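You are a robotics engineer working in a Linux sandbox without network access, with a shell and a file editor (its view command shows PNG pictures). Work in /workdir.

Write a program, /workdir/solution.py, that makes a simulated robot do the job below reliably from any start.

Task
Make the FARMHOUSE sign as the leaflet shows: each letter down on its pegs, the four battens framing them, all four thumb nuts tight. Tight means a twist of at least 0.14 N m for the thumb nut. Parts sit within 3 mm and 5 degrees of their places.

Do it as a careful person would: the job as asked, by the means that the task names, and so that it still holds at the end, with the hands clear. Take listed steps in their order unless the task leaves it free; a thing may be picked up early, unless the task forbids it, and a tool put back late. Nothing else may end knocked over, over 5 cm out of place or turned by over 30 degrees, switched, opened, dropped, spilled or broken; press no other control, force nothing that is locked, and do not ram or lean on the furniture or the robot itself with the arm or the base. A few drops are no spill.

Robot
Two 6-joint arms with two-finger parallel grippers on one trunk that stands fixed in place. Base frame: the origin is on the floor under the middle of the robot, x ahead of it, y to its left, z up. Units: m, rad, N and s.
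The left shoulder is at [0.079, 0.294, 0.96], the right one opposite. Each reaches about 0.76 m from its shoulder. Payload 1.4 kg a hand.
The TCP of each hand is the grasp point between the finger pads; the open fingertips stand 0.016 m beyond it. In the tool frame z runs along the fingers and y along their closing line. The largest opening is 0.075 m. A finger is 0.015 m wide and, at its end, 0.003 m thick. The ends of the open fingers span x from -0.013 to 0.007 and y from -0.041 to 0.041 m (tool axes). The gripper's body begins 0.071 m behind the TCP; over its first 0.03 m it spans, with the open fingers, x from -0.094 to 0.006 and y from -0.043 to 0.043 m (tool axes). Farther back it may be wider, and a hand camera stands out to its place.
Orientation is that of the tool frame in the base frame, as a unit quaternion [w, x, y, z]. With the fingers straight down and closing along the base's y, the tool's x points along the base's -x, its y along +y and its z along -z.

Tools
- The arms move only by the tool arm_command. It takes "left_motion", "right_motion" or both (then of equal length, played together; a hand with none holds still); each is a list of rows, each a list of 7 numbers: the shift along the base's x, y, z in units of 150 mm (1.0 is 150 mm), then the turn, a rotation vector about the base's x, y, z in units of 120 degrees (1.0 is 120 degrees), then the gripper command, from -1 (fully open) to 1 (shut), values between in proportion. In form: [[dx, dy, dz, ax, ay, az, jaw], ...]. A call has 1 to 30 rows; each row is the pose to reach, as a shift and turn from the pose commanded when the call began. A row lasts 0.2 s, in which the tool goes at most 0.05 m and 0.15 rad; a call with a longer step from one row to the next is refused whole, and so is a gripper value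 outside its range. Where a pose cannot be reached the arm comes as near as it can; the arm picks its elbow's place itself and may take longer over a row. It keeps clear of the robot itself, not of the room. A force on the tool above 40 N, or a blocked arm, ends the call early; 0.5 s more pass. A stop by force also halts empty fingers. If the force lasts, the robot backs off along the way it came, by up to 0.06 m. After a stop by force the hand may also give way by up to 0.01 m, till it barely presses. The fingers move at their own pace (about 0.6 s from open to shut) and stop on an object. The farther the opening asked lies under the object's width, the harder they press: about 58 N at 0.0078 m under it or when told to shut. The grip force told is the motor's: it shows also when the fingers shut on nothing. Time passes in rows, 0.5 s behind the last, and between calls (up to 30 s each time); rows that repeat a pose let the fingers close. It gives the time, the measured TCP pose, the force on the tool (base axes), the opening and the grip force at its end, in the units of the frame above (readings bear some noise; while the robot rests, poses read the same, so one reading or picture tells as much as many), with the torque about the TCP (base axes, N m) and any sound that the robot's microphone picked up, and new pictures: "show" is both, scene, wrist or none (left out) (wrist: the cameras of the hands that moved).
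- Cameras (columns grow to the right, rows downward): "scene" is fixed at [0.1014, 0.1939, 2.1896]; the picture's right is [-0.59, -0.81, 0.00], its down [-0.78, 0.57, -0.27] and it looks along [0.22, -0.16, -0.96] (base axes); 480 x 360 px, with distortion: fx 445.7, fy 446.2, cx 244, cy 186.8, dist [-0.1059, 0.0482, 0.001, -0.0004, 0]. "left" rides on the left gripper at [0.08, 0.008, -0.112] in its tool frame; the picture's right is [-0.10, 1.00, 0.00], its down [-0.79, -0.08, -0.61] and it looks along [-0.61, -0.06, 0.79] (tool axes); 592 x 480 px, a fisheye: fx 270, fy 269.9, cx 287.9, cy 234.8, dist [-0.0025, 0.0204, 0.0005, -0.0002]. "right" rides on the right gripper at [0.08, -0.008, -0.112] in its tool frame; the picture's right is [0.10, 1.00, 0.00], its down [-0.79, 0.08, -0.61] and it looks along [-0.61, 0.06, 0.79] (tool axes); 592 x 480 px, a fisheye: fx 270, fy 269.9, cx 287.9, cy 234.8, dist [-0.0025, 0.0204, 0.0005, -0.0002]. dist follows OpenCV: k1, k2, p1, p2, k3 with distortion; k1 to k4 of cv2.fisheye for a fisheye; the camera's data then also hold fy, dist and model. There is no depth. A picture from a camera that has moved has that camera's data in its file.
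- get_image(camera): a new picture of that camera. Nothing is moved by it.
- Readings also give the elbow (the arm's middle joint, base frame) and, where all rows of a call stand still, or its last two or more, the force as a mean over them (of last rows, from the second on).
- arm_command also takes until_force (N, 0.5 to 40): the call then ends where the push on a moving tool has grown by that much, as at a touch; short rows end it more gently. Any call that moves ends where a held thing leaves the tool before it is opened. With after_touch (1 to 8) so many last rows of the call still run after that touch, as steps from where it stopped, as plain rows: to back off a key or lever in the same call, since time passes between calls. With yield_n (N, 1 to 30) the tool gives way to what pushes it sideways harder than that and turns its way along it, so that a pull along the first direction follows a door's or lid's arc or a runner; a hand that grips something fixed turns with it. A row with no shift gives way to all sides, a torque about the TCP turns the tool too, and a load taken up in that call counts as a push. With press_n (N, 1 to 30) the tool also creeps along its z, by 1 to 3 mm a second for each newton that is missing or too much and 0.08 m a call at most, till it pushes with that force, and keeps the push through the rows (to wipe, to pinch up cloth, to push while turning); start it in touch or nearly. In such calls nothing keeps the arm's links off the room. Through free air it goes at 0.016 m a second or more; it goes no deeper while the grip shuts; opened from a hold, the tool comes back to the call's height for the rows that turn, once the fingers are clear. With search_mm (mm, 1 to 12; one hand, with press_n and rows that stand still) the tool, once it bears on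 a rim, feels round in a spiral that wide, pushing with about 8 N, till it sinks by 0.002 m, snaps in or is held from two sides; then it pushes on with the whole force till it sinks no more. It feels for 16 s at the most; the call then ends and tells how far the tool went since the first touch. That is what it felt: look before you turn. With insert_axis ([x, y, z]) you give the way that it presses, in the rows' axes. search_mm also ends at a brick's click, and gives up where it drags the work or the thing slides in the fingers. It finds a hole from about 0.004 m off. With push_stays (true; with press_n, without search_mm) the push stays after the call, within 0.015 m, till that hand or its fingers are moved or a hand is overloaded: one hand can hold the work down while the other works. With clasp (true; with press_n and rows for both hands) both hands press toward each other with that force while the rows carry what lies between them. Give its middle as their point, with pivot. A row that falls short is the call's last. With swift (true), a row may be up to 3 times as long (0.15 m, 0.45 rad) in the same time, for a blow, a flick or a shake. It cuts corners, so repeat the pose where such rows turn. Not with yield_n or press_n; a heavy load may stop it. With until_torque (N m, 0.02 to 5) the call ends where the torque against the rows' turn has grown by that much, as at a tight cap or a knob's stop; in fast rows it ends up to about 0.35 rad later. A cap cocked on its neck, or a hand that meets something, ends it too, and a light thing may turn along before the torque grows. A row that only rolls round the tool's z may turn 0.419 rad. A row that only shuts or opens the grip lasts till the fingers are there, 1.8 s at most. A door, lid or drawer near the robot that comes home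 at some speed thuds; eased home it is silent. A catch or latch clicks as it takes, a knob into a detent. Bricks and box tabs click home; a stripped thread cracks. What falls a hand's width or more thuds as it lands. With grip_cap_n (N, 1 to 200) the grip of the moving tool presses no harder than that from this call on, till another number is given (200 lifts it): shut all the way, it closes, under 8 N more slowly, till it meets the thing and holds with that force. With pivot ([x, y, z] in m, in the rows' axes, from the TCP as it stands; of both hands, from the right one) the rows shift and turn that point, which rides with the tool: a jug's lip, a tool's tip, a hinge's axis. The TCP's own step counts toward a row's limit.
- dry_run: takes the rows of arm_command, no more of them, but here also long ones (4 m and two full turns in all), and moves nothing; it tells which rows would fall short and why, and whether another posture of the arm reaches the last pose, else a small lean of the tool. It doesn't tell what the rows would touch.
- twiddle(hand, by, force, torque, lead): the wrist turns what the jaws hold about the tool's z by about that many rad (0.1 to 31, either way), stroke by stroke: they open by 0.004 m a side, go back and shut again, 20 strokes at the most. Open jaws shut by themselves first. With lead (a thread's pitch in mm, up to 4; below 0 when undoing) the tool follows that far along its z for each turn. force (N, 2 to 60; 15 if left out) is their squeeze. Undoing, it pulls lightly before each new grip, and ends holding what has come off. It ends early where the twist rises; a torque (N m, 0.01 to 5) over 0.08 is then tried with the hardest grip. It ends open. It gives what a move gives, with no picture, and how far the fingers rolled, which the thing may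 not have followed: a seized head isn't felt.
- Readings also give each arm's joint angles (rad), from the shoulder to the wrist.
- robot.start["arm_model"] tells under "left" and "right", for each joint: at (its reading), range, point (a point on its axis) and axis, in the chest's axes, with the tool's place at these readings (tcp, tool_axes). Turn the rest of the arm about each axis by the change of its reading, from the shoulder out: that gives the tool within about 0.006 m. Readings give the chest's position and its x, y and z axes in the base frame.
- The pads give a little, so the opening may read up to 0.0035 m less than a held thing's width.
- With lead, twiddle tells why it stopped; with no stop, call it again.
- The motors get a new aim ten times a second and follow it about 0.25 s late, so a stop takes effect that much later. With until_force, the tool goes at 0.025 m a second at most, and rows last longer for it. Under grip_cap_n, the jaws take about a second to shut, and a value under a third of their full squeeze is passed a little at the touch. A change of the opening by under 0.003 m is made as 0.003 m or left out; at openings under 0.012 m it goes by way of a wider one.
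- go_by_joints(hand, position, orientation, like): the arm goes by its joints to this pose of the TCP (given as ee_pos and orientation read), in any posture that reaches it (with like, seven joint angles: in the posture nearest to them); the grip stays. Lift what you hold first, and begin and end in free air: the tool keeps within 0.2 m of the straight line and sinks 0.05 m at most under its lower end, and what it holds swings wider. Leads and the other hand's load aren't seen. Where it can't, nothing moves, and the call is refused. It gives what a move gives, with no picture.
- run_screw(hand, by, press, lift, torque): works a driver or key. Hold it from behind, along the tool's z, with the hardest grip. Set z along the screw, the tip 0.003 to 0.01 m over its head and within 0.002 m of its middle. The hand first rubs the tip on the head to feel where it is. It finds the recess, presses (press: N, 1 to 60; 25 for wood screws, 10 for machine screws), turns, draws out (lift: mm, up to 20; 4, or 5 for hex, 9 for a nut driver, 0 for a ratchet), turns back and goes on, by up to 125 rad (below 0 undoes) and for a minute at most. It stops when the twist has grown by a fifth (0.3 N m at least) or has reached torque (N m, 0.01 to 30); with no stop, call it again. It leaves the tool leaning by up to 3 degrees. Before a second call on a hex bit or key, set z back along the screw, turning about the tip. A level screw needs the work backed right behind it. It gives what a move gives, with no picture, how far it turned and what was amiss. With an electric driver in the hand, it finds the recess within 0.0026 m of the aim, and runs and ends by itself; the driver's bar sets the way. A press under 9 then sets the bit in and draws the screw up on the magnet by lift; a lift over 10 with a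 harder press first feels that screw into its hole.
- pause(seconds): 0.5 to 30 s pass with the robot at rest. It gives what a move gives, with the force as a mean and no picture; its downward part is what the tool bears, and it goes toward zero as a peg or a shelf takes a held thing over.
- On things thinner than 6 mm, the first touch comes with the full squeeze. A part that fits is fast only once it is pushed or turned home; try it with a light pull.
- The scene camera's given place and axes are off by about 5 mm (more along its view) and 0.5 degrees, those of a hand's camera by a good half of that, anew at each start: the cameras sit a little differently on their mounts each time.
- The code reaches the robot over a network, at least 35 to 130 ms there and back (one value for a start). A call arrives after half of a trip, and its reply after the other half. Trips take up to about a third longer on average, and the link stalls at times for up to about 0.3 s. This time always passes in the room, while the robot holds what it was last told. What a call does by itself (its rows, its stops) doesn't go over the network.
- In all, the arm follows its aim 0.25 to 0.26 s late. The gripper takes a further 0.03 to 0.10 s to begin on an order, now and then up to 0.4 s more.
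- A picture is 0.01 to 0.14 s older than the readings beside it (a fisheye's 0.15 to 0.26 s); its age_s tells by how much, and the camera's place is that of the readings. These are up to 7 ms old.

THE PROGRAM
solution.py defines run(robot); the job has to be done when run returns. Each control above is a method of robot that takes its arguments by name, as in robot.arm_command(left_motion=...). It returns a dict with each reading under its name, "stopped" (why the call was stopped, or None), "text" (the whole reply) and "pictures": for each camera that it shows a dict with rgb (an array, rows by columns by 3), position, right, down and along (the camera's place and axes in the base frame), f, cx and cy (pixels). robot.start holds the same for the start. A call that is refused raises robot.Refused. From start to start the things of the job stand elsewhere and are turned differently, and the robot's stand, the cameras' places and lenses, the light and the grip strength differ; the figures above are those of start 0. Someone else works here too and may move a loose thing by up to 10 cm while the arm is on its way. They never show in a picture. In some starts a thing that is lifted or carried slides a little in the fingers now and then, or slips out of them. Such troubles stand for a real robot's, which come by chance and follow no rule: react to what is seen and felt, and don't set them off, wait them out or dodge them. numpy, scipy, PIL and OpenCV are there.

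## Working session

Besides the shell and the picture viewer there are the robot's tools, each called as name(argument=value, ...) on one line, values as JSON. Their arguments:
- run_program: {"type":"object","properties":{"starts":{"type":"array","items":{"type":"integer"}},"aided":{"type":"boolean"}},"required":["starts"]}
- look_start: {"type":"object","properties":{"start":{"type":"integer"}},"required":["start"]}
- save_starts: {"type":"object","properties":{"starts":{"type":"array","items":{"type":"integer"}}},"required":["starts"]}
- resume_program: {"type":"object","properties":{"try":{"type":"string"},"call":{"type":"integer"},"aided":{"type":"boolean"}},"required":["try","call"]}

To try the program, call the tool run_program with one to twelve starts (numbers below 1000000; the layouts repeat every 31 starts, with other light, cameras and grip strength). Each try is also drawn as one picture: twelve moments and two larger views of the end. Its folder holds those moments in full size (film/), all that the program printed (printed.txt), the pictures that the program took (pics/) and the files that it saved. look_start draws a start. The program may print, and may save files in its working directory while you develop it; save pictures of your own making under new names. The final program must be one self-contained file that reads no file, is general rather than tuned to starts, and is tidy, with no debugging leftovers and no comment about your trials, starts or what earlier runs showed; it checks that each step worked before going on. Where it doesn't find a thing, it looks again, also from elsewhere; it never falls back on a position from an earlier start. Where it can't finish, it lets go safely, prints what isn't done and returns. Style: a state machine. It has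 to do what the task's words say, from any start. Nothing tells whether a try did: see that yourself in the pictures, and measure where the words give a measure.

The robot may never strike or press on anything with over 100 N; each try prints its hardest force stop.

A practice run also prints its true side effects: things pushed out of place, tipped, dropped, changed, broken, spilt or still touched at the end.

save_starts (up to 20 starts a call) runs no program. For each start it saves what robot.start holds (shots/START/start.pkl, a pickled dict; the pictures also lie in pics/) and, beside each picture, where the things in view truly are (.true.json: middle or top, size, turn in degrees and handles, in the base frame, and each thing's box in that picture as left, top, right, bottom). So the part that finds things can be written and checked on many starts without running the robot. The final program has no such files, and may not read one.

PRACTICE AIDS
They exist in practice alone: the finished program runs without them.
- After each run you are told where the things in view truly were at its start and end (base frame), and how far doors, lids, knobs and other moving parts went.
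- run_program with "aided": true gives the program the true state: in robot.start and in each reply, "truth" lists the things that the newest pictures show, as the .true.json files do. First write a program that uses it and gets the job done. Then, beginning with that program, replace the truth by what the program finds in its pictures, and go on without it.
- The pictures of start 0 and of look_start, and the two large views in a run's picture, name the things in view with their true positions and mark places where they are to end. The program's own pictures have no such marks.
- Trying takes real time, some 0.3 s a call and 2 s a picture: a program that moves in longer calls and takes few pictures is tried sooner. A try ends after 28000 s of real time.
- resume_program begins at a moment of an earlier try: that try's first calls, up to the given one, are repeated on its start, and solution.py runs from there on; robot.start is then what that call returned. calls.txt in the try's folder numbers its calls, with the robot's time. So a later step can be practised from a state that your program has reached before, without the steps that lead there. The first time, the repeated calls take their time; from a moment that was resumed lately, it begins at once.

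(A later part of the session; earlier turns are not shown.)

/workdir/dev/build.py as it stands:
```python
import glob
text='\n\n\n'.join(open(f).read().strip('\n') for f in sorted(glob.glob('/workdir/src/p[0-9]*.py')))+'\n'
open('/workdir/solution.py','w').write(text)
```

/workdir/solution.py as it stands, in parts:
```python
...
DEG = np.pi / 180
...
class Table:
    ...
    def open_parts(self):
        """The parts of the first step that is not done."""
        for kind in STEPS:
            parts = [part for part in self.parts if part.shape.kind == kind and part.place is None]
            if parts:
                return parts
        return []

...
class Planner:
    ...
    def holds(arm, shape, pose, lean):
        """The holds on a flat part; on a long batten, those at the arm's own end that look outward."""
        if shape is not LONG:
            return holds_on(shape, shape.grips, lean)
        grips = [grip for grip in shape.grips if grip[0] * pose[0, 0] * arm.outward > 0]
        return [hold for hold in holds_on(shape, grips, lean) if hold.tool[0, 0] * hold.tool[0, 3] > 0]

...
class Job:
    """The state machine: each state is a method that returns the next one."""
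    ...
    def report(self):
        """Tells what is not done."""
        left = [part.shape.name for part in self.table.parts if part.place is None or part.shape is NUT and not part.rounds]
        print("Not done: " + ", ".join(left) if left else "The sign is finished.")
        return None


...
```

resume_program(try="035_start175", call=668)

```text
start 175: the program ran to its end; ended at 1179 s after 72 calls; force stops 0; side effects: none; picture: runs/038_start175/film.png
truly, at the start (base frame, m): short batten middle [0.647, 0.336, 0.746], turned 57.0 degrees; tin f letter middle [0.342, 0.083, 0.746], turned -88.0 degrees; tin a letter middle [0.324, 0.304, 0.746], turned 47.0 degrees; long batten middle [0.624, -0.093, 0.747], turned -90.0 degrees; tin r letter middle [0.411, 0.274, 0.746], turned 86.0 degrees; tin h letter middle [0.35, -0.011, 0.746], turned -171.0 degrees; short batten middle [0.562, -0.532, 0.745], turned -91.0 degrees; tin o letter middle [0.348, -0.262, 0.746], turned 161.0 degrees; tin u letter middle [0.358, -0.479, 0.746], turned 69.0 degrees; long batten middle [0.574, -0.073, 0.747], turned -90.0 degrees; tin s letter middle [0.342, -0.166, 0.746], turned -86.0 degrees; tin e letter middle [0.348, -0.368, 0.746], turned 28.0 degrees; tin m letter middle [0.342, -0.083, 0.746], turned -92.0 degrees; thumb nut middle [0.668, 0.156, 0.739], turned 61.0 degrees; thumb nut middle [0.672, -0.131, 0.739], turned 147.0 degrees; thumb nut middle [0.491, 0.328, 0.747], turned -131.0 degrees
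truly, at the end (base frame, m): short batten middle [0.468, 0.207, 0.757], turned 0.0 degrees; tin f letter middle [0.467, 0.157, 0.756], turned -90.0 degrees; tin a letter middle [0.467, 0.097, 0.756], turned -90.0 degrees; long batten middle [0.41, -0.083, 0.757], turned -90.0 degrees; tin r letter middle [0.467, 0.037, 0.756], turned -91.0 degrees; tin h letter middle [0.467, -0.083, 0.756], turned 90.0 degrees; short batten middle [0.466, -0.372, 0.757], turned 0.0 degrees; tin o letter middle [0.467, -0.143, 0.756], turned 90.0 degrees; tin u letter middle [0.467, -0.203, 0.756], turned -90.0 degrees; long batten middle [0.525, -0.083, 0.757], turned -90.0 degrees; tin s letter middle [0.466, -0.263, 0.756], turned -90.0 degrees; tin e letter middle [0.466, -0.323, 0.756], turned -90.0 degrees; tin m letter middle [0.467, -0.023, 0.756], turned -90.0 degrees; thumb nut middle [0.524, 0.207, 0.776], turned -65.0 degrees; thumb nut middle [0.586, -0.221, 0.749], turned 174.0 degrees; thumb nut middle [0.41, 0.207, 0.776], turned 53.0 degrees
t does not show where it should be

recover 1 None (False, 0, array([102., 169.,   1.])) [0.0749, 0.0369]
let_go 2 None (False, 0, array([102., 169.,   1.])) [0.0749, 0.0369]
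choose 2 None (False, 0, array([102., 169.,   1.])) [0.0749, 0.0369]
seek 2 None (False, 0, array([102., 169.,   1.])) [0.0749, 0.0369]
choose 2 (array([102., 168.,   1.]), array([ 0.12, -0.99,  0.  ])) (False, 0, array([102., 169.,   1.])) [0.0749, 0.0369]
choose_nut 2 (array([102., 168.,   1.]), array([ 0.12, -0.99,  0.  ])) (False, 0, array([102., 169.,   1.])) [0.0749, 0.0369]
inspect 2 (array([102., 168.,   1.]), array([ 0.12, -0.99,  0.  ])) (False, 0, array([102., 168.,   1.])) [0.0749, 0.0369]
choose 2 (array([109., 183.,  -7.]), array([ 0.95,  0.3 , -0.  ])) (False, 0, array([102., 168.,   1.])) [0.0749, 0.0369]
choose_nut 2 (array([109., 183.,  -7.]), array([0.95, 0.3 , 0.  ])) (False, 0, array([102., 168.,   1.])) [0.0749, 0.0369]
vet 2 (array([109., 183.,  -7.]), array([0.95, 0.3 , 0.  ])) (True, np.float64(5.0), array([140., 120.,   1.])) [0.0749, 0.0369]
approach 2 (array([109., 183.,  -7.]), array([0.95, 0.3 , 0.  ])) (True, np.float64(5.0), array([140., 120.,   1.])) [0.0749, 0.0369]
grip 2 (array([102., 187., -11.]), array([0.95, 0.3 , 0.  ])) (True, np.float64(5.0), array([140., 120.,   1.])) [0.0749, 0.0369]
hop 2 (array([102., 187., -11.]), array([0.95, 0.3 , 0.  ])) (True, np.float64(5.0), array([140., 120.,   1.])) [0.0749, 0.0174]
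s()},
    ~~~~~~~~~^^^^^^^^^^^^^^^^^^^^^^^^^^^^^^^^^^^^^^^^^^^^^^^^^^^^^^^^^^^^^^^^^^^
              {arm: own[-1] for arm, own in batch.items()}, **options)
              ^^^^^^^^^^^^^^^^^^^^^^^^^^^^^^^^^^^^^^^^^^^^^^^^^^^^^^^^
  File "solution.py", line 1205, in play
    raise Trouble("the move ended early: " + (reply["stopped"] or "out of reach"))
<run_path>.Trouble: the move ended early: stopped in row 15 (right hand): the held thing left the tool; the commanded pose is now the measured one

recover 2 (array([102., 187., -11.]), array([0.95, 0.3 , 0.  ])) (True, np.float64(5.0), array([140., 120.,   1.])) [0.0749, 0.0]
let_go 3 (array([102., 187., -11.]), array([0.95, 0.3 , 0.  ])) (True, np.float64(5.0), array([140., 120.,   1.])) [0.0749, 0.0]
choose 3 None (True, np.float64(5.0), array([140., 120.,   1.])) [0.0749, 0.0099]
seek 3 None (True, np.float64(5.0), array([140., 120.,   1.])) [0.0749, 0.0099]
choose 3 (array([138., 119.,  -1.]), array([-0.,  0.,  1.])) (True, np.float64(5.0), array([140., 120.,   1.])) [0.0749, 0.0099]
```

```bash
cd /workdir; cp solution.py old/temp_038.py; cp old/final_036.py solution.py; tail -22 runs/038_start175/calls.txt; grep -n "in hop" -A2 runs/038_start175/printed.txt; head -30 runs/038_start175/printed.txt | cut -c1-200; grep -n "    def move" -A62 solution.py
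```

```text
719 1149.7 s dry_run
720 1149.8 s dry_run
721 1149.9 s dry_run
722 1154.3 s arm_command
723 1155.5 s arm_command
724 1155.6 s get_image
725 1157.3 s arm_command
726 1157.4 s get_image
727 1158.9 s arm_command
728 1160.6 s arm_command
729 1161.8 s arm_command
730 1163.6 s arm_command
731 1165.0 s arm_command
732 1166.8 s arm_command
733 1170.7 s arm_command
734 1171.7 s arm_command
735 1173.1 s arm_command
736 1174.0 s go_by_joints
737 1175.2 s pause
738 1176.8 s arm_command
739 1179.2 s arm_command
740 1179.3 s get_image
wake 1 None None [0.0372, 0.0]
  tie left 16 0.86 999 [ 0.002 -0.004 -0.006  0.023  0.008 -0.038]
  tie right 69 0.94 135 [-0.02  -0.021 -0.006 -0.013  0.175  0.029]
calibrate 1 None None [0.0372, 0.0]
  tie right 1 0.89 389 [-0.014  0.005  0.015  0.074 -0.039 -0.007]
survey 1 None None [0.0749, 0.0749]
choose 1 None None [0.0749, 0.0749]
seek 1 None None [0.0749, 0.0749]
choose 1 (array([102., 169.,   1.]), array([0.96, 0.27, 0.  ])) None [0.0749, 0.0749]
choose_nut 1 (array([102., 169.,   1.]), array([0.96, 0.27, 0.  ])) None [0.0749, 0.0749]
inspect 1 (array([102., 169.,   1.]), array([0.96, 0.27, 0.  ])) (False, 0, array([102., 169.,   1.])) [0.0749, 0.0749]
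Traceback (most recent call last):
  File "solution.py", line 2775, in run
    state = state()
  File "solution.py", line 2336, in inspect
    raise Lost(part)
<run_path>.Lost: the thumb nut does not show where it should be

recover 1 None (False, 0, array([102., 169.,   1.])) [0.0749, 0.0369]
let_go 2 None (False, 0, array([102., 169.,   1.])) [0.0749, 0.0369]
choose 2 None (False, 0, array([102., 169.,   1.])) [0.0749, 0.0369]
seek 2 None (False, 0, array([102., 169.,   1.])) [0.0749, 0.0369]
choose 2 (array([102., 168.,   1.]), array([ 0.12, -0.99,  0.  ])) (False, 0, array([102., 169.,   1.])) [0.0749, 0.0369]
choose_nut 2 (array([102., 168.,   1.]), array([ 0.12, -0.99,  0.  ])) (False, 0, array([102., 169.,   1.])) [0.0749, 0.0369]
inspect 2 (array([102., 168.,   1.]), array([ 0.12, -0.99,  0.  ])) (False, 0, array([102., 168.,   1.])) [0.0749, 0.0369]
choose 2 (array([109., 183.,  -7.]), array([ 0.95,  0.3 , -0.  ])) (False, 0, array([102., 168.,   1.])) [0.0749, 0.0369]
choose_nut 2 (array([109., 183.,  -7.]), array([0.95, 0.3 , 0.  ])) (False, 0, array([102., 168.,   1.])) [0.0749, 0.0369]
vet 2 (array([109., 183.,  -7.]), array([0.95, 0.3 , 0.  ])) (True, np.float64(5.0), array([140., 120.,   1.])) [0.0749, 0.0369]
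approach 2 (array([109., 183.,  -7.]), array([0.95, 0.3 , 0.  ])) (True, np.float64(5.0), array([140., 120.,   1.])) [0.0749, 0.0369]
grip 2 (array([102., 187., -11.]), array([0.95, 0.3 , 0.  ])) (True, np.float64(5.0), array([140., 120.,   1.])) [0.0749, 0.0369]
1224:    def move(self, goals, step=0.012, **options):
1225-        """Moves tools, by arm, straight to their poses."""
1226-        starts = {arm: arm.tool for arm in goals}
1227-        goals = {arm: arm.within_reach(goal) for arm, goal in goals.items()}
1228-        size = max(max(norm(goals[arm][:3, 3] - M[:3, 3]), 0.3 * norm(six(inverse(M) @ goals[arm])[3:]))
1229-                   for arm, M in starts.items())
1230-        shares = np.linspace(0, 1, int(size / step) + 2)[1:]
1231-        self.follow({arm: [arm.joints_for(between(M, goals[arm], share)) for share in shares]
1232-                     for arm, M in starts.items()}, **options)
1233-
1234-    def settle(self, goals, tolerance):
1235-        """Moves tools to their poses, again where the readings show them off."""
1236-        for _ in range(3):
1237-            self.move(goals, 0.007)
1238-            goals = {arm: goal for arm, goal in goals.items() if norm(arm.tool[:3, 3] - goal[:3, 3]) > tolerance}
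1239-            if not goals:
1240-                break
1241-
1242-    def stir(self, arms, force, twist=0.0):
1243-        """Lets tools that bear on something push once round sideways, and twist to and fro."""
1244-        wrenches = [np.r_[force * np.cos(angle), force * np.sin(angle), 0, 0, 0, twist * np.sin(2 * angle + force)]
1245-                    for angle in np.arange(0, 391, 30) * DEG] + [np.zeros(6)]
1246-        self.send({arm: [arm.command + arm.strain(wrench) for wrench in wrenches] for arm in arms})
1247-
1248-    def stroke(self, arm, path, opening, squeeze):
1249-        """Opens the fingers, swings along a path of true joint angles, grips and swings back."""
1250-        commands = arm.commands_for(np.array(path + path[-2::-1]))
1251-        out, back = commands[:len(path)], commands[len(path):]
1252-        rows = (self.rows(arm, [arm.command] + out + out[-1:], 1 - 2 * opening / FULL_OPENING)
1253-                + self.rows(arm, out[-1:] + back + back[-1:], 1.0))
1254-        arm.jaw = 1.0
1255-        self.play({arm: rows}, {arm: back[-1]}, swift=True, grip_cap_n=squeeze)
1256-
1257-    def allows(self, arm, tool):
1258-        """Whether the robot would go to a pose without meeting itself; notes a pose that it would not."""
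1259-        joints = arm.joints_for(tool)
1260-        commands = np.linspace(arm.command, self.calibration.read_joints(arm.side, joints, 0), 6)[1:]
1261-        reply = self.robot.dry_run(**{arm.side + "_motion": self.rows(arm, commands, arm.jaw)})
1262-        short = "5" in reply.get(arm.side + " hand would fall short", "").split("(")[0]
1263-        if short:
1264-            arm.refused.append(joints)
1265-        return not short
1266-
1267-    def relax(self, arms):
1268-        """Takes the push out of arms, so that they stay where they are when the fingers let go."""
1269-        self.send({arm: [arm.slack] * 2 for arm in arms})
1270-
1271-    def jaws(self, openings, squeeze=200):
1272-        for arm, opening in openings.items():
1273-            arm.jaw = float(np.clip(1 - 2 * opening / FULL_OPENING, -1, 1))
1274-        self.send({arm: [arm.command] * 3 for arm in openings}, grip_cap_n=squeeze)
1275-
1276-    def look(self, arm):
1277-        picture = self.robot.get_image(camera=arm.side)["pictures"][arm.side]
1278-        if arm.mount is None:
1279-            self.find_fingers(arm, picture)
1280-        return View(picture, arm.tool, arm.mount, arm.opening, np.ones(3) if arm.gains is None else arm.gains)
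1281-
1282-    @staticmethod
1283-    def find_fingers(arm, picture):
1284-        """Takes the camera's place on the hand from the outline of the fingers."""
1285-        mount = nominal_mount(arm.side)
1286-        view = View(picture, np.eye(4), mount, arm.opening, np.ones(3))
```

```bash
cd /workdir; head -4 runs/035_start177/calls.txt; cp old/final_036.py solution.py; cat >> solution.py <<E


def run(robot):
    import time
    clock = {"t": 0}

    class Proxy:
        def __getattr__(self, name):
            thing = getattr(robot, name)
            if not callable(thing):
                return thing

            def call(*a, **k):
                reply = thing(*a, **k)
                clock["t"] = reply.get("t", clock["t"])
                return reply
            return call

    job = Job(Proxy())
    state = job.wake
    while state:
        name = state.__name__
        if name == "choose" and job.table.open_parts()[0].shape.kind != "letter":
            break
        if clock["t"] > 470 or time.time() > $(date -d '03:03' +%s):
            print("stopped by the clock", clock["t"], time.time())
            break
        if name == "approach":
            plan = job.plan
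            (arm, hold), = plan.holds.items()
            print(round(clock["t"]), plan.part.shape.name, arm.side, "stop" if plan.place is None else "direct", round(plan.cost, 1),
                  round(np.arcsin((plan.goal @ hold.tool)[2, 0]) / -DEG), flush=True)
        try:
            state = state()
        except Exception as trouble:
            print(name, repr(trouble)[:120], flush=True)
            state = job.recover
    job.report()
E
python3 -c "import solution"
```

```text
1 0.8 s go_by_joints
2 2.1 s pause
3 2.2 s get_image
4 3.2 s go_by_joints
```

resume_program(try="035_start177", call=2)

```text
start 177: the program ran to its end; ended at 477 s after 346 calls; force stops 0; side effects: none; picture: runs/039_start177/film.png
truly, at the start (base frame, m): short batten middle [0.387, 0.409, 0.745], turned -41.0 degrees; tin f letter middle [0.242, 0.133, 0.746], turned -88.0 degrees; tin a letter middle [0.206, 0.257, 0.746], turned -20.0 degrees; long batten middle [0.524, -0.043, 0.747], turned -90.0 degrees; tin r letter middle [0.235, 0.354, 0.746], turned 13.0 degrees; tin h letter middle [0.204, 0.049, 0.746], turned -165.0 degrees; short batten middle [0.517, -0.452, 0.747], turned 64.0 degrees; tin o letter middle [0.231, -0.234, 0.746], turned 120.0 degrees; tin u letter middle [0.43, -0.449, 0.746], turned 177.0 degrees; long batten middle [0.474, -0.023, 0.747], turned -90.0 degrees; tin s letter middle [0.213, -0.145, 0.746], turned -125.0 degrees; tin e letter middle [0.2, -0.444, 0.747], turned -15.0 degrees; tin m letter middle [0.242, -0.033, 0.746], turned -92.0 degrees; thumb nut middle [0.663, 0.294, 0.739], turned 57.0 degrees; thumb nut middle [0.572, -0.26, 0.739], turned -85.0 degrees; thumb nut middle [0.479, 0.395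, 0.747], turned 104.0 degrees
truly, at the end (base frame, m): short batten middle [0.387, 0.41, 0.745], turned -41.0 degrees; tin f letter middle [0.367, 0.207, 0.756], turned -90.0 degrees; tin a letter middle [0.367, 0.147, 0.756], turned -90.0 degrees; long batten middle [0.524, -0.043, 0.747], turned -90.0 degrees; tin r letter middle [0.367, 0.087, 0.756], turned -90.0 degrees; tin h letter middle [0.367, -0.033, 0.756], turned -90.0 degrees; short batten middle [0.517, -0.452, 0.747], turned 64.0 degrees; tin o letter middle [0.368, -0.093, 0.756], turned 90.0 degrees; tin u letter middle [0.367, -0.153, 0.756], turned -90.0 degrees; long batten middle [0.474, -0.023, 0.747], turned -90.0 degrees; tin s letter middle [0.367, -0.213, 0.756], turned -90.0 degrees; tin e letter middle [0.25, -0.293, 0.746], turned 91.0 degrees; tin m letter middle [0.367, 0.027, 0.756], turned -89.0 degrees; thumb nut middle [0.663, 0.294, 0.739], turned 57.0 degrees; thumb nut middle [0.572, -0.26, 0.739], turned -85.0 degrees; thumb nut middle [0.479, 0.395, 0.747], turned 104.0 degrees
116 M left direct 0.3 10
150 O right direct 1.9 -12
181 R left direct 1.6 -12
219 U right direct 0.1 10
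252 F left direct 0.6 0
292 S right direct 2.2 -12
approach Trouble('the move ended early: out of reach')
309 S right direct 2.9 -24
343 A left direct 2.9 -12
388 H right direct 3.6 -12
418 E right stop 7.3 -35
450 E right direct 4.9 0
approach Trouble('the move ended early: out of reach')
463 E right direct 5.2 20
stopped by the clock 476.6 1798253655.6366596
Not done: E, short batten, short batten, long batten, long batten, thumb nut, thumb nut, thumb nut, thumb nut
```

```bash
cd /workdir; cp old/final_036.py solution.py; python3 -c "import solution"; tail -4 solution.py
```

```text
def run(robot):
    job = Job(robot)
    job.run(job.wake)
```

```bash
cd /workdir; python3 dev/build.py; cmp solution.py old/final_036.py && echo same; python3 dev/lint.py; grep -nE "open\(|pickle|imwrite|truth|traceback|import time|Proxy" solution.py; grep -n "^import\|^from" solution.py; grep -c "^def run" solution.py; wc -l solution.py
```

```text
same
unused []
unknown attrs set()
long []
7:import cv2
8:import numpy as np
9:from numpy.linalg import norm
1
2751 solution.py
```

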